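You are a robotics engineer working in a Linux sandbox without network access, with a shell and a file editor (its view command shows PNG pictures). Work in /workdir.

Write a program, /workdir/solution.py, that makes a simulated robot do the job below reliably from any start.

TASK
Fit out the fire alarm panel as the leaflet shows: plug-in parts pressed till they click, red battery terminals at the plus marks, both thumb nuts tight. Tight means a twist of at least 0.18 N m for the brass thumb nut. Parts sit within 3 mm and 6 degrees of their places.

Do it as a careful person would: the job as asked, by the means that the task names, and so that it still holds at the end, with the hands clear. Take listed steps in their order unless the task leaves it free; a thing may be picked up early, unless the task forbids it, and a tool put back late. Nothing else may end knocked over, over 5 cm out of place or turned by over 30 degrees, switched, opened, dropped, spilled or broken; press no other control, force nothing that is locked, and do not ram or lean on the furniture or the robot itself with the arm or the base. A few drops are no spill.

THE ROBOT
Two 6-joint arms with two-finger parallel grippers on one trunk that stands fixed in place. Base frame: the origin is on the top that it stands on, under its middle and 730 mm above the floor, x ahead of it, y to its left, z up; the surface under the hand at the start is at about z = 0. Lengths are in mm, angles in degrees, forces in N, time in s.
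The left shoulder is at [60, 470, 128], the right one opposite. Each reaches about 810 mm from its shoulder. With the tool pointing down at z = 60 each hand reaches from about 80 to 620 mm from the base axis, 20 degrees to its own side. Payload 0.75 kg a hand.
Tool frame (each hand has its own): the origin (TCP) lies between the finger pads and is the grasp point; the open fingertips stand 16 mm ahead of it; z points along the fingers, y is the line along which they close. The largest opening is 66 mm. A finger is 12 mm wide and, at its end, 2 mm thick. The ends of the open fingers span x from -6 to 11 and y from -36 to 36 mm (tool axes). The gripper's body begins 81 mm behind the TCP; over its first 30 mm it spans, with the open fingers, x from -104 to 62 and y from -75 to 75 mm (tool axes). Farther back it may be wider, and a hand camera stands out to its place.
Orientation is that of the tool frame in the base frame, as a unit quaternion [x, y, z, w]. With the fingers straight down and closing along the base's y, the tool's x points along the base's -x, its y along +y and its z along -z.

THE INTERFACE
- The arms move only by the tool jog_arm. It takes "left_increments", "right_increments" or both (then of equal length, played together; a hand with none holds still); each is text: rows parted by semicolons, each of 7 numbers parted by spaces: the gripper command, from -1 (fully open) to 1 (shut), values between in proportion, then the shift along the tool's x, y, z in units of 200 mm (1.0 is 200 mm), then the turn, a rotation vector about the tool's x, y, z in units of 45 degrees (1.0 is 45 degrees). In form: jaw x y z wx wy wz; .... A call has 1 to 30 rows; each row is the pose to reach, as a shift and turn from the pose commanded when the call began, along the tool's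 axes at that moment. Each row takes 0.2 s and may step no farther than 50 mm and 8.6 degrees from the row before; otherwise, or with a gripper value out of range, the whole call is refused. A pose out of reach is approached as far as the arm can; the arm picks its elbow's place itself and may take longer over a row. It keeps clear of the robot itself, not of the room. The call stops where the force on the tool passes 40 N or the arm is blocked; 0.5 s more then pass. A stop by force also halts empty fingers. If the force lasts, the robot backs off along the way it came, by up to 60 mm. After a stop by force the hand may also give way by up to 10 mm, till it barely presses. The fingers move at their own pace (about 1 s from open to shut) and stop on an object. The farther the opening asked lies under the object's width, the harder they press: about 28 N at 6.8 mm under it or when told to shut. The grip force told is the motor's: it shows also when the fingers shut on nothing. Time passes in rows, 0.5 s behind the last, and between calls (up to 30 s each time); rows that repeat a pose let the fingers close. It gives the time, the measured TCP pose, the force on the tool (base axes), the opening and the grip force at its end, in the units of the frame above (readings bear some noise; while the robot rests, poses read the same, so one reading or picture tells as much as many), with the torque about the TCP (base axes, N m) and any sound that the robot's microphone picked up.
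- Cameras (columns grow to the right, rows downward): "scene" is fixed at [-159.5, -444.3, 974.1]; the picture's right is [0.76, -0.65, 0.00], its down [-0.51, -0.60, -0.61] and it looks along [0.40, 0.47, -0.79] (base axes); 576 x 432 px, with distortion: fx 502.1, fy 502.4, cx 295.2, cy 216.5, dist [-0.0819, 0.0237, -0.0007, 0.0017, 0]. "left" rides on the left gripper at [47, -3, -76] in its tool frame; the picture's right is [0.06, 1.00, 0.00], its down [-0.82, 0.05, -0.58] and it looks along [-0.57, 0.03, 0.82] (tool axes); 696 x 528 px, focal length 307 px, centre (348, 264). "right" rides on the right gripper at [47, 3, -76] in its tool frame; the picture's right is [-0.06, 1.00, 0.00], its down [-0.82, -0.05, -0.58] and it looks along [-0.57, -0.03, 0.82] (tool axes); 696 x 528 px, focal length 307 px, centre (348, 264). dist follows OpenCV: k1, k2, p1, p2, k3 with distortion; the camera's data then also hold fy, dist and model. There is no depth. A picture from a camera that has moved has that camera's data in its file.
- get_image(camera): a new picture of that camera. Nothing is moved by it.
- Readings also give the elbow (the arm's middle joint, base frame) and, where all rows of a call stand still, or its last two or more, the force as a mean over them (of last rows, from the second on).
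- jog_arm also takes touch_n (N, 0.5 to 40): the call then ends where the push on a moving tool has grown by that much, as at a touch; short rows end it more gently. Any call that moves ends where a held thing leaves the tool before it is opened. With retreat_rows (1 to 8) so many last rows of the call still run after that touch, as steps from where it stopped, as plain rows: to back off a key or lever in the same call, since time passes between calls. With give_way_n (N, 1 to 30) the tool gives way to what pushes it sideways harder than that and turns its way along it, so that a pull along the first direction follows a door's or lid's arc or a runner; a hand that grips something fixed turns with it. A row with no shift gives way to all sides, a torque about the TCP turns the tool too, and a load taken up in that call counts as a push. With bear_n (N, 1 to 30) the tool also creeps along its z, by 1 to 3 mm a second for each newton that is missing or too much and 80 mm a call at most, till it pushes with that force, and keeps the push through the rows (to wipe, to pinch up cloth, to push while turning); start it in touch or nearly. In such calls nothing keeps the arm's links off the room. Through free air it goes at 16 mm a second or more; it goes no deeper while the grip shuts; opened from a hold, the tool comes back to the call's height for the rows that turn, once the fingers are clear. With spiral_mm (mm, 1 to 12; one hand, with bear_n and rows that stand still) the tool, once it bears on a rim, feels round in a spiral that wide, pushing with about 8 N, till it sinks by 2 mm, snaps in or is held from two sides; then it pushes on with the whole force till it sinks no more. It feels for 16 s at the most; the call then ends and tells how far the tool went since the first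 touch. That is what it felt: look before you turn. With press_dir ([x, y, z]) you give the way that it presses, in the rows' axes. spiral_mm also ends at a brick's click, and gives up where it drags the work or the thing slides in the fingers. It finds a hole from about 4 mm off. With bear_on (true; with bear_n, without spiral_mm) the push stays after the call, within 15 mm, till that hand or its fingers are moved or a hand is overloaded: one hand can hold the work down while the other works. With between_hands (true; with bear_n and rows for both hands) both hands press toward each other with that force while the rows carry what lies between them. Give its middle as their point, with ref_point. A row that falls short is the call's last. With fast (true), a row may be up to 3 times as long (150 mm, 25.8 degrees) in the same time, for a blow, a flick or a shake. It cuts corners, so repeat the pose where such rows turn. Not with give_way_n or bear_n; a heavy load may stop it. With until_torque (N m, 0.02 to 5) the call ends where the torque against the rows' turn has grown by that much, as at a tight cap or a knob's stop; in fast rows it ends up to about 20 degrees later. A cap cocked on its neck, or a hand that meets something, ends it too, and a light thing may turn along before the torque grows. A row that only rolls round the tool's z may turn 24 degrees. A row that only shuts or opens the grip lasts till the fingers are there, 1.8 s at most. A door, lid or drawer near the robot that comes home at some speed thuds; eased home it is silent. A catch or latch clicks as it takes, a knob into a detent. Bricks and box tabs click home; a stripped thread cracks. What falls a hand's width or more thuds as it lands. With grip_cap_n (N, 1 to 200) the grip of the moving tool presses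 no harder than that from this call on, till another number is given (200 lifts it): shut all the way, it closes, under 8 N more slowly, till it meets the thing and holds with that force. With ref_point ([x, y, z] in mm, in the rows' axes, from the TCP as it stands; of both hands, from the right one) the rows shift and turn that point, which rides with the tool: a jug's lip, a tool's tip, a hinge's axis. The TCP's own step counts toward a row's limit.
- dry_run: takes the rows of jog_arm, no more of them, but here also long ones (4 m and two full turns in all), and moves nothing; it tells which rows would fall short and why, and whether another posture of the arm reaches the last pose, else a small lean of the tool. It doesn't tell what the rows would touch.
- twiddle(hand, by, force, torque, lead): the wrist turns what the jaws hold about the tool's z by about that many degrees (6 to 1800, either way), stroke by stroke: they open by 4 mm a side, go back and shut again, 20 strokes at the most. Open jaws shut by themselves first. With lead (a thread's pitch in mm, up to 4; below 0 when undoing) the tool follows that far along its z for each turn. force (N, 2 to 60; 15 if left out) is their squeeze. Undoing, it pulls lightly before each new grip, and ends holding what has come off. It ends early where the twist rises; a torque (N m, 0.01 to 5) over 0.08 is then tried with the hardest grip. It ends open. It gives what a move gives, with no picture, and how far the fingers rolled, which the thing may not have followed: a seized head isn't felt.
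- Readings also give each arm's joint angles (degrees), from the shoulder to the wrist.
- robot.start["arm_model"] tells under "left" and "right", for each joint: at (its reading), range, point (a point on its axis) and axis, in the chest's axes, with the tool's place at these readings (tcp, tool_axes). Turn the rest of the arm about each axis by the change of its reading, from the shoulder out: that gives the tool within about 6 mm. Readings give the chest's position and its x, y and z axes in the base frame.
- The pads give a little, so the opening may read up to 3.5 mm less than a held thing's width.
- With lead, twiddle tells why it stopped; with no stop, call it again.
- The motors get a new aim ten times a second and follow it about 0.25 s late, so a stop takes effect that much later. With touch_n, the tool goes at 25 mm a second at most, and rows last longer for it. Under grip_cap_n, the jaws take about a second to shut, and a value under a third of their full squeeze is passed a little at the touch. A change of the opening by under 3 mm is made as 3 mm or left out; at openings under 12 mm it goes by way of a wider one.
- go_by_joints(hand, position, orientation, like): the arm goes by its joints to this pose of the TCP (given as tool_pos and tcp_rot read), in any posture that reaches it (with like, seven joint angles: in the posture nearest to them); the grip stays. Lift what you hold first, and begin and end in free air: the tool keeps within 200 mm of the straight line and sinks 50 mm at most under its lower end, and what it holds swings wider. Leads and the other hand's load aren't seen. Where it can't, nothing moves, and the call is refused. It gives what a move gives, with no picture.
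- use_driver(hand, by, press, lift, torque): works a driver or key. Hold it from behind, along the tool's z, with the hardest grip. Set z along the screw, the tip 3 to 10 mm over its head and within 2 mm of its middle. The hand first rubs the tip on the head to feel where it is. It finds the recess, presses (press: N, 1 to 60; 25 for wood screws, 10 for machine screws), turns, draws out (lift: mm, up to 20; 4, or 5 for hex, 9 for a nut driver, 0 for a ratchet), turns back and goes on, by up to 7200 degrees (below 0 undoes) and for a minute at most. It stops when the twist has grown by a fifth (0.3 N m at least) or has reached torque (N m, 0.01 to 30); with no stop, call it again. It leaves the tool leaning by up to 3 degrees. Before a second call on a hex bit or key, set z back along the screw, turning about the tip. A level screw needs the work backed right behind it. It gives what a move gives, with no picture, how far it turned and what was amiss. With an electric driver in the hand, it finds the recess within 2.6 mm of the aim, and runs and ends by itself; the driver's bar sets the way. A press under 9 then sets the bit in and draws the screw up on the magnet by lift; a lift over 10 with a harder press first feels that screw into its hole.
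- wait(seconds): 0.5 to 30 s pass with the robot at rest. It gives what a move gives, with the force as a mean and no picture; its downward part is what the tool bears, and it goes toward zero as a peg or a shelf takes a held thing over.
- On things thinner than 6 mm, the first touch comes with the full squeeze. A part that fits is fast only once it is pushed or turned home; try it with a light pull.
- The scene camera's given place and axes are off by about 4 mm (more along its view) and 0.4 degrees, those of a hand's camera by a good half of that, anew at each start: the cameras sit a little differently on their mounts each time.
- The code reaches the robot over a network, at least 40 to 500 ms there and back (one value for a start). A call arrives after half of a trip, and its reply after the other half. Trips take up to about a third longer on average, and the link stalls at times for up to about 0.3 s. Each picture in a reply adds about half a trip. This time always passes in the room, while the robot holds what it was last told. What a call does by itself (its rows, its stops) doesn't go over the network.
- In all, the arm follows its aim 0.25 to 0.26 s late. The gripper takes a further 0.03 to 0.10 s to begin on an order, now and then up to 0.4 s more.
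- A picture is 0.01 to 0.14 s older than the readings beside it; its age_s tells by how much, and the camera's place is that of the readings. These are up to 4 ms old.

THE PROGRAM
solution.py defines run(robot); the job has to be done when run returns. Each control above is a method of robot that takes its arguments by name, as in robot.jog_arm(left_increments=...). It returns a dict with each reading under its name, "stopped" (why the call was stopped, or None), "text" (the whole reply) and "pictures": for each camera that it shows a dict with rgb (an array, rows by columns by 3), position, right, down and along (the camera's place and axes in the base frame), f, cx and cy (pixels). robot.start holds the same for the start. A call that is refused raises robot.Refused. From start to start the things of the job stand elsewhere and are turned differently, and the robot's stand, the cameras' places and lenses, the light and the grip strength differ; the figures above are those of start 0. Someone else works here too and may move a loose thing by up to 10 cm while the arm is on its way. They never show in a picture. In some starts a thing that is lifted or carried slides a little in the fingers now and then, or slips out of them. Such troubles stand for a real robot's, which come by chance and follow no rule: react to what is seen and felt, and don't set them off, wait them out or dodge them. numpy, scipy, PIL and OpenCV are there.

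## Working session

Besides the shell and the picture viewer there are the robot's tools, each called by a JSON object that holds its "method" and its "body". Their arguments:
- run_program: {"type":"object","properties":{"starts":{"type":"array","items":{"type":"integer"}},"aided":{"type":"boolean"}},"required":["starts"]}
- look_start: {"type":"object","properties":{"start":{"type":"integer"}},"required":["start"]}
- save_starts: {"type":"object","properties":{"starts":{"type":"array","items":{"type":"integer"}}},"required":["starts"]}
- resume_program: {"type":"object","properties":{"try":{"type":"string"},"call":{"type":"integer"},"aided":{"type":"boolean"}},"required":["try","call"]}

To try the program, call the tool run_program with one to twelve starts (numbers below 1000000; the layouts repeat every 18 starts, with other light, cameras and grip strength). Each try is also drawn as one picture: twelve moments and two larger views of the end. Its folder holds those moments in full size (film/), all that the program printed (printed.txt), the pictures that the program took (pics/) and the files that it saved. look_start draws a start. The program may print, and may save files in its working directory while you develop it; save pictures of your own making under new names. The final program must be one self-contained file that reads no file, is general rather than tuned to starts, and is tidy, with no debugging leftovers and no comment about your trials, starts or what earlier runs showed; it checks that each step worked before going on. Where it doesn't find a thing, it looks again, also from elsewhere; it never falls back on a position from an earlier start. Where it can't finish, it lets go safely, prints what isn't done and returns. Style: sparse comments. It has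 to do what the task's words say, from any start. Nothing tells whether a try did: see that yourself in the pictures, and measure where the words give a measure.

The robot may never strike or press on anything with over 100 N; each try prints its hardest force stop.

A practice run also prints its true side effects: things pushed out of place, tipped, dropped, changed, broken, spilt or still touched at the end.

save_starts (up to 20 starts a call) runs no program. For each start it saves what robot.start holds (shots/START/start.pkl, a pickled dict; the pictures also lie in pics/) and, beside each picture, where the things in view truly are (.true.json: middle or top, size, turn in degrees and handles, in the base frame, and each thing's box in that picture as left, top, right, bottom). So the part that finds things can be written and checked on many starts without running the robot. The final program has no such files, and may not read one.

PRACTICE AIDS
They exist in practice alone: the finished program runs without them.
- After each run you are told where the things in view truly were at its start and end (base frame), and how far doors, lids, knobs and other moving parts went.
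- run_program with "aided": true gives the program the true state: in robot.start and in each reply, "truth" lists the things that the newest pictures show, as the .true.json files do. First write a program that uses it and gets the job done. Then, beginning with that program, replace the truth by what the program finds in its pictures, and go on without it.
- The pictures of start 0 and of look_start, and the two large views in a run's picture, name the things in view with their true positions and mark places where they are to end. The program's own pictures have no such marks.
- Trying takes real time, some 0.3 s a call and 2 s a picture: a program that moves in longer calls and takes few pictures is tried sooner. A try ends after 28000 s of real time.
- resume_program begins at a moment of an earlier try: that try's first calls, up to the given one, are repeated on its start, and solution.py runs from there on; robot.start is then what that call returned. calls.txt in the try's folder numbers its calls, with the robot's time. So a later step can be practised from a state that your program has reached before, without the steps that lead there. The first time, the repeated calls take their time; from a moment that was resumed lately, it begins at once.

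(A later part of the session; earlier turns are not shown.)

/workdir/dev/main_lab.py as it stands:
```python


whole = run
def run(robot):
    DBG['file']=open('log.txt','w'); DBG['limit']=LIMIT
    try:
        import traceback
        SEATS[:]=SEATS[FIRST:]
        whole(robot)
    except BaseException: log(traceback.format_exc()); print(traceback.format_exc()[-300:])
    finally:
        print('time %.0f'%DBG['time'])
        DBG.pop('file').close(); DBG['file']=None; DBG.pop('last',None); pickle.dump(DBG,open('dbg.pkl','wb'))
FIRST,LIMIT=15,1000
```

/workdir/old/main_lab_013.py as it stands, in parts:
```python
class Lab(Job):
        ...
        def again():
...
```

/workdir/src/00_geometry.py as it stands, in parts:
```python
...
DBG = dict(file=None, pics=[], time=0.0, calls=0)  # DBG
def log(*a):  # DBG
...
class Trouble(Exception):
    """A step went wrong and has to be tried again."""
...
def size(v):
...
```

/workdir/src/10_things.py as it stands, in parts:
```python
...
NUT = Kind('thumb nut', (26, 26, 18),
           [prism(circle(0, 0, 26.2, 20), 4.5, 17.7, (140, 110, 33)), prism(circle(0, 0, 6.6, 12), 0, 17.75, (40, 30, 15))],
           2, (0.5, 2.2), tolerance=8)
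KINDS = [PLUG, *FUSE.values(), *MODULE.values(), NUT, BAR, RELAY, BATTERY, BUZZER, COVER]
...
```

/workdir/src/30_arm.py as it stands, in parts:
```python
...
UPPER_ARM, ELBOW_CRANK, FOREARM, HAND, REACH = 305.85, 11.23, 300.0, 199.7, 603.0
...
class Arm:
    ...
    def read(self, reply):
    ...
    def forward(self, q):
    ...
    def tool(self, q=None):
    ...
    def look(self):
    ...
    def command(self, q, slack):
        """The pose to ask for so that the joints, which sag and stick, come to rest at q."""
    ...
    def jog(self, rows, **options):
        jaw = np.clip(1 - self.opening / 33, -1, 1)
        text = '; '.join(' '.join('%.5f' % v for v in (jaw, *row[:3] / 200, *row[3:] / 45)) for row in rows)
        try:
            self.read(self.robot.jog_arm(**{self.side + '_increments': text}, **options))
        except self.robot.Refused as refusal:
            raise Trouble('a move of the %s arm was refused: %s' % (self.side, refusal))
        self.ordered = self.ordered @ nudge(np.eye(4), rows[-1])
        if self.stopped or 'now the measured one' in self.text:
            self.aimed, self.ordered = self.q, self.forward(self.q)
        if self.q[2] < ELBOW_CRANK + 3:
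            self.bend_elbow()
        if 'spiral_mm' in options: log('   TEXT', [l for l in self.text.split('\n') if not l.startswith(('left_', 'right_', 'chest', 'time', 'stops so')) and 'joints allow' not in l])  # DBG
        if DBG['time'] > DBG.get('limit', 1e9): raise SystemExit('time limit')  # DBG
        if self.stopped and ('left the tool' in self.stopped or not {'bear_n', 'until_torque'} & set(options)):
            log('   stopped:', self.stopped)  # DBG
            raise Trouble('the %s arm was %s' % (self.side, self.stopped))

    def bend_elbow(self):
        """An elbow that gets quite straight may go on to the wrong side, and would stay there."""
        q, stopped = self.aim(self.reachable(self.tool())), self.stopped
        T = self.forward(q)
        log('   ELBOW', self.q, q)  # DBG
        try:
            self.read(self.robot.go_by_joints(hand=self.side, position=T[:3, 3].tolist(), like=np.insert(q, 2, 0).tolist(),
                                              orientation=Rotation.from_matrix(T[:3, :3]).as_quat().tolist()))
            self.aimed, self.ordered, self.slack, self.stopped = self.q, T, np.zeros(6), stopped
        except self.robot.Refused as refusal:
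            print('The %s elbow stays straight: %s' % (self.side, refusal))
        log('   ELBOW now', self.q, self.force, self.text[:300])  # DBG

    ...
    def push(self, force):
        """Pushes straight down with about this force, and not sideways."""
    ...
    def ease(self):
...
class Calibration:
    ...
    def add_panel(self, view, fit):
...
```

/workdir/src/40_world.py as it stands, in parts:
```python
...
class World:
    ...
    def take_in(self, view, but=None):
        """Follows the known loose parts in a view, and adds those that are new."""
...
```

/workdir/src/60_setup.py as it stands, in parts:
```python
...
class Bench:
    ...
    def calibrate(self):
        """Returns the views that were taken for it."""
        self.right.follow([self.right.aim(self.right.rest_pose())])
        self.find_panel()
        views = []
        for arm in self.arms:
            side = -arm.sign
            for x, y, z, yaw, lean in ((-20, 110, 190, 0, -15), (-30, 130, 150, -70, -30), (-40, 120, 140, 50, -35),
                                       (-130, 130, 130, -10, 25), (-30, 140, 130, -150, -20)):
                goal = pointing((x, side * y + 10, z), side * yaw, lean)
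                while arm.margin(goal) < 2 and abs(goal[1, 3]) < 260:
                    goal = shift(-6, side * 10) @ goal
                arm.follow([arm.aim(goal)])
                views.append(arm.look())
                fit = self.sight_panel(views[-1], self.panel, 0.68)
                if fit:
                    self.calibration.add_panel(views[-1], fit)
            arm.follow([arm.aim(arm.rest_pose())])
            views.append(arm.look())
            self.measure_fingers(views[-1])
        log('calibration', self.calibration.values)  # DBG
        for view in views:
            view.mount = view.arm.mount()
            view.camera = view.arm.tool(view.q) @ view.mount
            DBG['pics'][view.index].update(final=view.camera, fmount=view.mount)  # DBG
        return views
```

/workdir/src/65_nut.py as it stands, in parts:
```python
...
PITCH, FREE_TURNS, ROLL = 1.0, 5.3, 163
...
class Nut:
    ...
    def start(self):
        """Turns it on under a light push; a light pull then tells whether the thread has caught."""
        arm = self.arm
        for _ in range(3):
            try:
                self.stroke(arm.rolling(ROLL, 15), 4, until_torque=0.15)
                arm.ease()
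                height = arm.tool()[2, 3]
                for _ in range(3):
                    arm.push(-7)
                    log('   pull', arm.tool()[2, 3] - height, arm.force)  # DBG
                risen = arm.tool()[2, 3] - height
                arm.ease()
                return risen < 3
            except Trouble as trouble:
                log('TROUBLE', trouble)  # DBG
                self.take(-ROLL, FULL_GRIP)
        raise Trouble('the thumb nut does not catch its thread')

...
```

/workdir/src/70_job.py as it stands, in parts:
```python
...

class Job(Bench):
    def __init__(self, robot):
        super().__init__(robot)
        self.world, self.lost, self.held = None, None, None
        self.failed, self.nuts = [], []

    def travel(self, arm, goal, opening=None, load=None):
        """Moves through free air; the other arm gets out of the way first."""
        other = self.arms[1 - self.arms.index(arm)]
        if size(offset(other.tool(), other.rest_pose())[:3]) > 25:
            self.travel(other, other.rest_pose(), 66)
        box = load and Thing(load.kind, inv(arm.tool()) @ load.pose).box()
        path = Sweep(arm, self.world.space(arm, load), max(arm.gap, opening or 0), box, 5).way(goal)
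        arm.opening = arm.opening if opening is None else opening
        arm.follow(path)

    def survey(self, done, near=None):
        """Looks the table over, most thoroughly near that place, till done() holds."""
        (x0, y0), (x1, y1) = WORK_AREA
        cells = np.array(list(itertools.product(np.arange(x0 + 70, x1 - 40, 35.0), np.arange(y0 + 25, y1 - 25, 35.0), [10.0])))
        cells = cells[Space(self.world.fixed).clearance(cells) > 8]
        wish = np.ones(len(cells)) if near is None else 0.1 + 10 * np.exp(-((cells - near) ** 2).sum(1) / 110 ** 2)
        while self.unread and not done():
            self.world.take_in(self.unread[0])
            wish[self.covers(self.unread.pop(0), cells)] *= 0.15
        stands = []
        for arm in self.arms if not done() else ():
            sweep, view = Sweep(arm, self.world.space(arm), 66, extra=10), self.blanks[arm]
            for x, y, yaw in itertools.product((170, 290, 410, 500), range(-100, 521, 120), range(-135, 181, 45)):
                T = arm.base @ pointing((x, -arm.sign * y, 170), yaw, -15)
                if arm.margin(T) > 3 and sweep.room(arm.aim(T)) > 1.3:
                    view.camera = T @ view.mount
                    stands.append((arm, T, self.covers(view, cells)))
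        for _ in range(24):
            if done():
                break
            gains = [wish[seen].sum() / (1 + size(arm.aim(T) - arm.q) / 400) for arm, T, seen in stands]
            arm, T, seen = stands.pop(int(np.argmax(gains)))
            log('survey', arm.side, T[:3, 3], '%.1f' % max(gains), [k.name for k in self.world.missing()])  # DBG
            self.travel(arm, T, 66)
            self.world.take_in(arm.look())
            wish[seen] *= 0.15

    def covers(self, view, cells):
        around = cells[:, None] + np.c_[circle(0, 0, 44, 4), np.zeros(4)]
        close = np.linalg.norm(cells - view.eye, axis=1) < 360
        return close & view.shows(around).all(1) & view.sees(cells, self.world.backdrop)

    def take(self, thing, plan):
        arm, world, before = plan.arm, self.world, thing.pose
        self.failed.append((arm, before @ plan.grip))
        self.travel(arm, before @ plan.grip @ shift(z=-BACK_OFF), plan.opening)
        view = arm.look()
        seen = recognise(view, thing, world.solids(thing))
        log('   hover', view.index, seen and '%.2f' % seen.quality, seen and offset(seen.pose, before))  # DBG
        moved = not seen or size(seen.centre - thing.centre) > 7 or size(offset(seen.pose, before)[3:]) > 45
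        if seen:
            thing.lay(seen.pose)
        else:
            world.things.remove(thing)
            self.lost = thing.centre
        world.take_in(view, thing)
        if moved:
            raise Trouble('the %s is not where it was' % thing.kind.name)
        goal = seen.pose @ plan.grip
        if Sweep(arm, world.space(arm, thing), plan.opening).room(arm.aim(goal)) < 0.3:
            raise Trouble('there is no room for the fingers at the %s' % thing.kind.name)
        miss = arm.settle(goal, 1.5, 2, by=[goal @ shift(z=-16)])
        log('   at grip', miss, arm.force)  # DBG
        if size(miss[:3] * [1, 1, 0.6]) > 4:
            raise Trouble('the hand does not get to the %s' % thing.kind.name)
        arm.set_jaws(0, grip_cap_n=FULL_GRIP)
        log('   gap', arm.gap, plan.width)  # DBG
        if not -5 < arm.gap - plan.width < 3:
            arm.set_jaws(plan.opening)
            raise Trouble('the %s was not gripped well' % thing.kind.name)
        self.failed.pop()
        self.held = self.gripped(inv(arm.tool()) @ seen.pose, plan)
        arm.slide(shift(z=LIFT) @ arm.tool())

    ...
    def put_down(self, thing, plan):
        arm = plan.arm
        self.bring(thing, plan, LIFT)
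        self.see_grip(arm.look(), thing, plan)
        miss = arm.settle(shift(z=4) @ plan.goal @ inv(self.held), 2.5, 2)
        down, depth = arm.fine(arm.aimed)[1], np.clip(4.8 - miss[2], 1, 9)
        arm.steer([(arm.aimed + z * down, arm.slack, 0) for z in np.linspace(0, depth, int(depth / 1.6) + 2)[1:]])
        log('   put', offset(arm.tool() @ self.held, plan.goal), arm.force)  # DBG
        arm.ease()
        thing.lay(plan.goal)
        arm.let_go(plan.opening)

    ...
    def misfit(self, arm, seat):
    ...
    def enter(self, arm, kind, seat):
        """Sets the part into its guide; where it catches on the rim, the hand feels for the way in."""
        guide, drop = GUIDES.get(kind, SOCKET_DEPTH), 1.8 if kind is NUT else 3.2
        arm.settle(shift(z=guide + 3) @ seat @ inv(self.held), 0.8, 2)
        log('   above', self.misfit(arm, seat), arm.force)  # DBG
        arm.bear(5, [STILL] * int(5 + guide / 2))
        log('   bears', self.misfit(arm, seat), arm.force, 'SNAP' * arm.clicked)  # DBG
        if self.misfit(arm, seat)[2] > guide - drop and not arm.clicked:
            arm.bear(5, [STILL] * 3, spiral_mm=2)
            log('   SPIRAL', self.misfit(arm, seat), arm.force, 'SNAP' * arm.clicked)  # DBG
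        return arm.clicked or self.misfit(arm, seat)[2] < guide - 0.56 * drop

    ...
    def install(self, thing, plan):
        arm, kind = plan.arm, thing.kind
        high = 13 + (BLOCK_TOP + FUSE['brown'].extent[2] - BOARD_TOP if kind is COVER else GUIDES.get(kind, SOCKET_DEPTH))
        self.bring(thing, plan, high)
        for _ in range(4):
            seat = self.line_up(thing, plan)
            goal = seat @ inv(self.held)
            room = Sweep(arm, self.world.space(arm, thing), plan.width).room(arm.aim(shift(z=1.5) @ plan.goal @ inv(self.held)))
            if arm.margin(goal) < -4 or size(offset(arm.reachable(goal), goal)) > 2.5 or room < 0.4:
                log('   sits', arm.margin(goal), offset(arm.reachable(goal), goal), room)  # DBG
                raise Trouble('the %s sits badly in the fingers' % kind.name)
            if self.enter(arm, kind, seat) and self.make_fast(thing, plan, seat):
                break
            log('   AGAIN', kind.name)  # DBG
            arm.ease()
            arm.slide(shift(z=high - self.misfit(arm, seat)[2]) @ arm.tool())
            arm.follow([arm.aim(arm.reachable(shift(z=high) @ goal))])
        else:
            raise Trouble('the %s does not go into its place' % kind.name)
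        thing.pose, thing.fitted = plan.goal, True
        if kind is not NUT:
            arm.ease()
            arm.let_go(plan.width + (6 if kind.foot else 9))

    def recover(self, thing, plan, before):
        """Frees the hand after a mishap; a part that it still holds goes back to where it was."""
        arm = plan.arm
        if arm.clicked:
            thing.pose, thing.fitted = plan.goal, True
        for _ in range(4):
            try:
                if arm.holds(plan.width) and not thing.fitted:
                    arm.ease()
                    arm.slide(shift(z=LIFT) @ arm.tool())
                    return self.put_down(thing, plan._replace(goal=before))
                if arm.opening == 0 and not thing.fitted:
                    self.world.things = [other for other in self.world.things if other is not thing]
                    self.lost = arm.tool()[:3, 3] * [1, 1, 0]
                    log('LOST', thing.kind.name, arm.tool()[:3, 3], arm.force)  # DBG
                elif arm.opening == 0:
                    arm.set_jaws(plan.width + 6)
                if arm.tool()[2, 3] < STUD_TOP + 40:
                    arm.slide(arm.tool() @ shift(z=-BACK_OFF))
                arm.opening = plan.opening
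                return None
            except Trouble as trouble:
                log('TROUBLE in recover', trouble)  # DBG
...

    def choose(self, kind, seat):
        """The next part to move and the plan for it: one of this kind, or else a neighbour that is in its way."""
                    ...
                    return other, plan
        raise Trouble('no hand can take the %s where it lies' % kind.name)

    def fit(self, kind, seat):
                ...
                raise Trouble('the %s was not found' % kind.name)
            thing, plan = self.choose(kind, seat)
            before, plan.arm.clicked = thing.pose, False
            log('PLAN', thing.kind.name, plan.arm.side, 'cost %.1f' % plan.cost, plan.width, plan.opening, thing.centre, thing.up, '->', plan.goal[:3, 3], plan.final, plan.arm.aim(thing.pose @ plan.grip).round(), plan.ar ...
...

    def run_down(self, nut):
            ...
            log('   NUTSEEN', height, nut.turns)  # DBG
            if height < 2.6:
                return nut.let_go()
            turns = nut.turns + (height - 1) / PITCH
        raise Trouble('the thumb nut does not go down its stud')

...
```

```bash
cd /workdir && python3 - <<'EOF'
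def sub(p,a,b,n=1):
    s=open(p).read(); assert s.count(a)>=1,(p,a); open(p,'w').write(s.replace(a,b) if n==0 else s.replace(a,b,n))
A='src/30_arm.py'
sub(A,'''        T = self.forward(q)
        log('   ELBOW', ''','''        slack = np.clip(q - self.q, -1, 1)
        T = self.command(q, slack)
        log('   ELBOW', ''')
sub(A,"self.q, T, np.zeros(6), stopped","self.q, T, slack, stopped")
sub(A,"log('   ELBOW now', self.q, self.force, self.text[:300])","log('   ELBOW now', self.q, self.force)")
sub(A,"if self.q[2] < ELBOW_CRANK + 3:","if self.q[2] < ELBOW_CRANK + 2:")
N='src/65_nut.py'
sub(N,'''                for _ in range(3):
                    arm.push(-7)
                    log('   pull', arm.tool()[2, 3] - height, arm.force)  # DBG
                risen = arm.tool()[2, 3] - height
                arm.ease()
                return risen < 3
''','''                for _ in range(4):
                    arm.push(-7)
                    log('   pull', arm.tool()[2, 3] - height, arm.force)  # DBG
                    if arm.tool()[2, 3] > height + 3:
                        return False
                arm.ease()
                return True
''')
S='src/60_setup.py'
sub(S,'''            side = -arm.sign
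            for x, y, z, yaw, lean in ((-20, 110, 190, 0, -15), (-30, 130, 150, -70, -30), (-40, 120, 140, 50, -35),
                                       (-130, 130, 130, -10, 25), (-30, 140, 130, -150, -20)):
''','''            side, wanted = -arm.sign, 5
            for x, y, z, yaw, lean in ((-20, 110, 190, 0, -15), (-30, 130, 150, -70, -30), (-40, 120, 140, 50, -35),
                                       (-130, 130, 130, -10, 25), (-30, 140, 130, -150, -20), (-60, 90, 170, -30, -10),
                                       (-30, 100, 180, 10, -20), (-80, 60, 150, -50, 0)):
''')
sub(S,'''                if fit:
                    self.calibration.add_panel(views[-1], fit)
''','''                if fit:
                    self.calibration.add_panel(views[-1], fit)
                    wanted -= 1
                if not wanted:
                    break
            if wanted > 2:
                raise Trouble('the %s camera does not make out the panel' % arm.side)
''')
J='src/70_job.py'
sub(J,'''            self.travel(arm, T, 66)
            self.world.take_in(arm.look())
            wish[seen] *= 0.15
''','''            try:
                self.travel(arm, T, 66)
            except Trouble as trouble:
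                print(trouble)
                continue
            self.world.take_in(arm.look())
            wish[seen] *= 0.15
''')
sub(J,"        self.failed.append((arm, before @ plan.grip))\n        self.travel","        self.travel")
sub(J,"        self.failed.pop()\n","")
sub(J,'''        down, depth = arm.fine''','''        if size(miss[:3]) > 9:
            raise Trouble('the %s does not get down to the table' % thing.kind.name)
        down, depth = arm.fine''')
sub(J,'''        return arm.clicked or self.misfit(arm, seat)[2] < guide - 0.56 * drop''','''        return arm.clicked or self.misfit(arm, seat)[2] < guide + (3 if kind is NUT else -1.8)''')
sub(J,'''        raise Trouble('no hand can take the %s where it lies' % kind.name)
''','''        return things[0], None
''')
sub(J,'''            thing, plan = self.choose(kind, seat)
''','''            snap(self)  # DBG
            thing, plan = self.choose(kind, seat)
            if not plan:
                print('No hand can take the %s as it seems to lie; looking again.' % kind.name)
                self.forget(thing, thing.centre)
                continue
''')
sub(J,'''                log('TROUBLE', trouble)  # DBG
                self.recover(thing, plan, before)''','''                log('TROUBLE', trouble); snap(self)  # DBG
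                print('Trying again because %s.' % trouble)
                self.failed.append((plan.arm, before @ plan.grip))
                self.recover(thing, plan, before)''')
sub(J,'''            world.things.remove(thing)
            self.lost = thing.centre
''','''            self.forget(thing, thing.centre)
''')
sub(J,'''                    self.world.things = [other for other in self.world.things if other is not thing]
                    self.lost = arm.tool()[:3, 3] * [1, 1, 0]
''','''                    self.forget(thing, arm.tool()[:3, 3])
''')
sub(J,'''    def covers(self, view, cells):''','''    def forget(self, thing, place):
        """The part has to be looked for again, first near that place."""
        self.world.things = [other for other in self.world.things if other is not thing]
        self.lost = place * [1, 1, 0]

    def covers(self, view, cells):''')
sub(J,"if height < 2.6:","if height < 3:")
sub(J,"(height - 1) / PITCH","(height - 2) / PITCH")
sub(J,'''class Job(Bench):''','''def snap(j): DBG.setdefault('snaps', []).append(dict(time=DBG['time'], q=[a.q for a in j.arms], things=[(KINDS.index(t.kind), t.pose, t.fitted) for t in j.world.things], held=j.held))  # DBG
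class Job(Bench):''')
EOF
sed -i 's/^FIRST,LIMIT=.*/FIRST,LIMIT=0,3300/' dev/main_lab.py; dev/build.sh dev/main_lab.py; export OMP_NUM_THREADS=1 OPENBLAS_NUM_THREADS=1; ls /tmp/world9.pkl && time python3 dev/t_smoke.py 9 2>&1 | tail -12; python3 dev/t_cal.py 015_start1803
```

```text
/tmp/world9.pkl
terminal plug 53.60000000000001 25
buzzer 138.79999999999995 65
fuse cover 198.5999999999999 92
battery 230.3999999999999 110
clamp bar 256.5999999999999 127
thumb nut 341.9999999999999 177
thumb nut 449.7999999999999 237
Thumb nut tightened with 0.30 N m.
Thumb nut tightened with 0.30 N m.
Thumb nut tightened with 0.30 N m.
512.9999999999998 273
015_start1803 1:0.80 2:0.81 3:0.80 4:0.89 5:0.88 7:0.84 8:0.84 9:0.83 10:0.86 11:0.92
real	0m58.761s
user	0m58.592s
sys	0m0.112s
```

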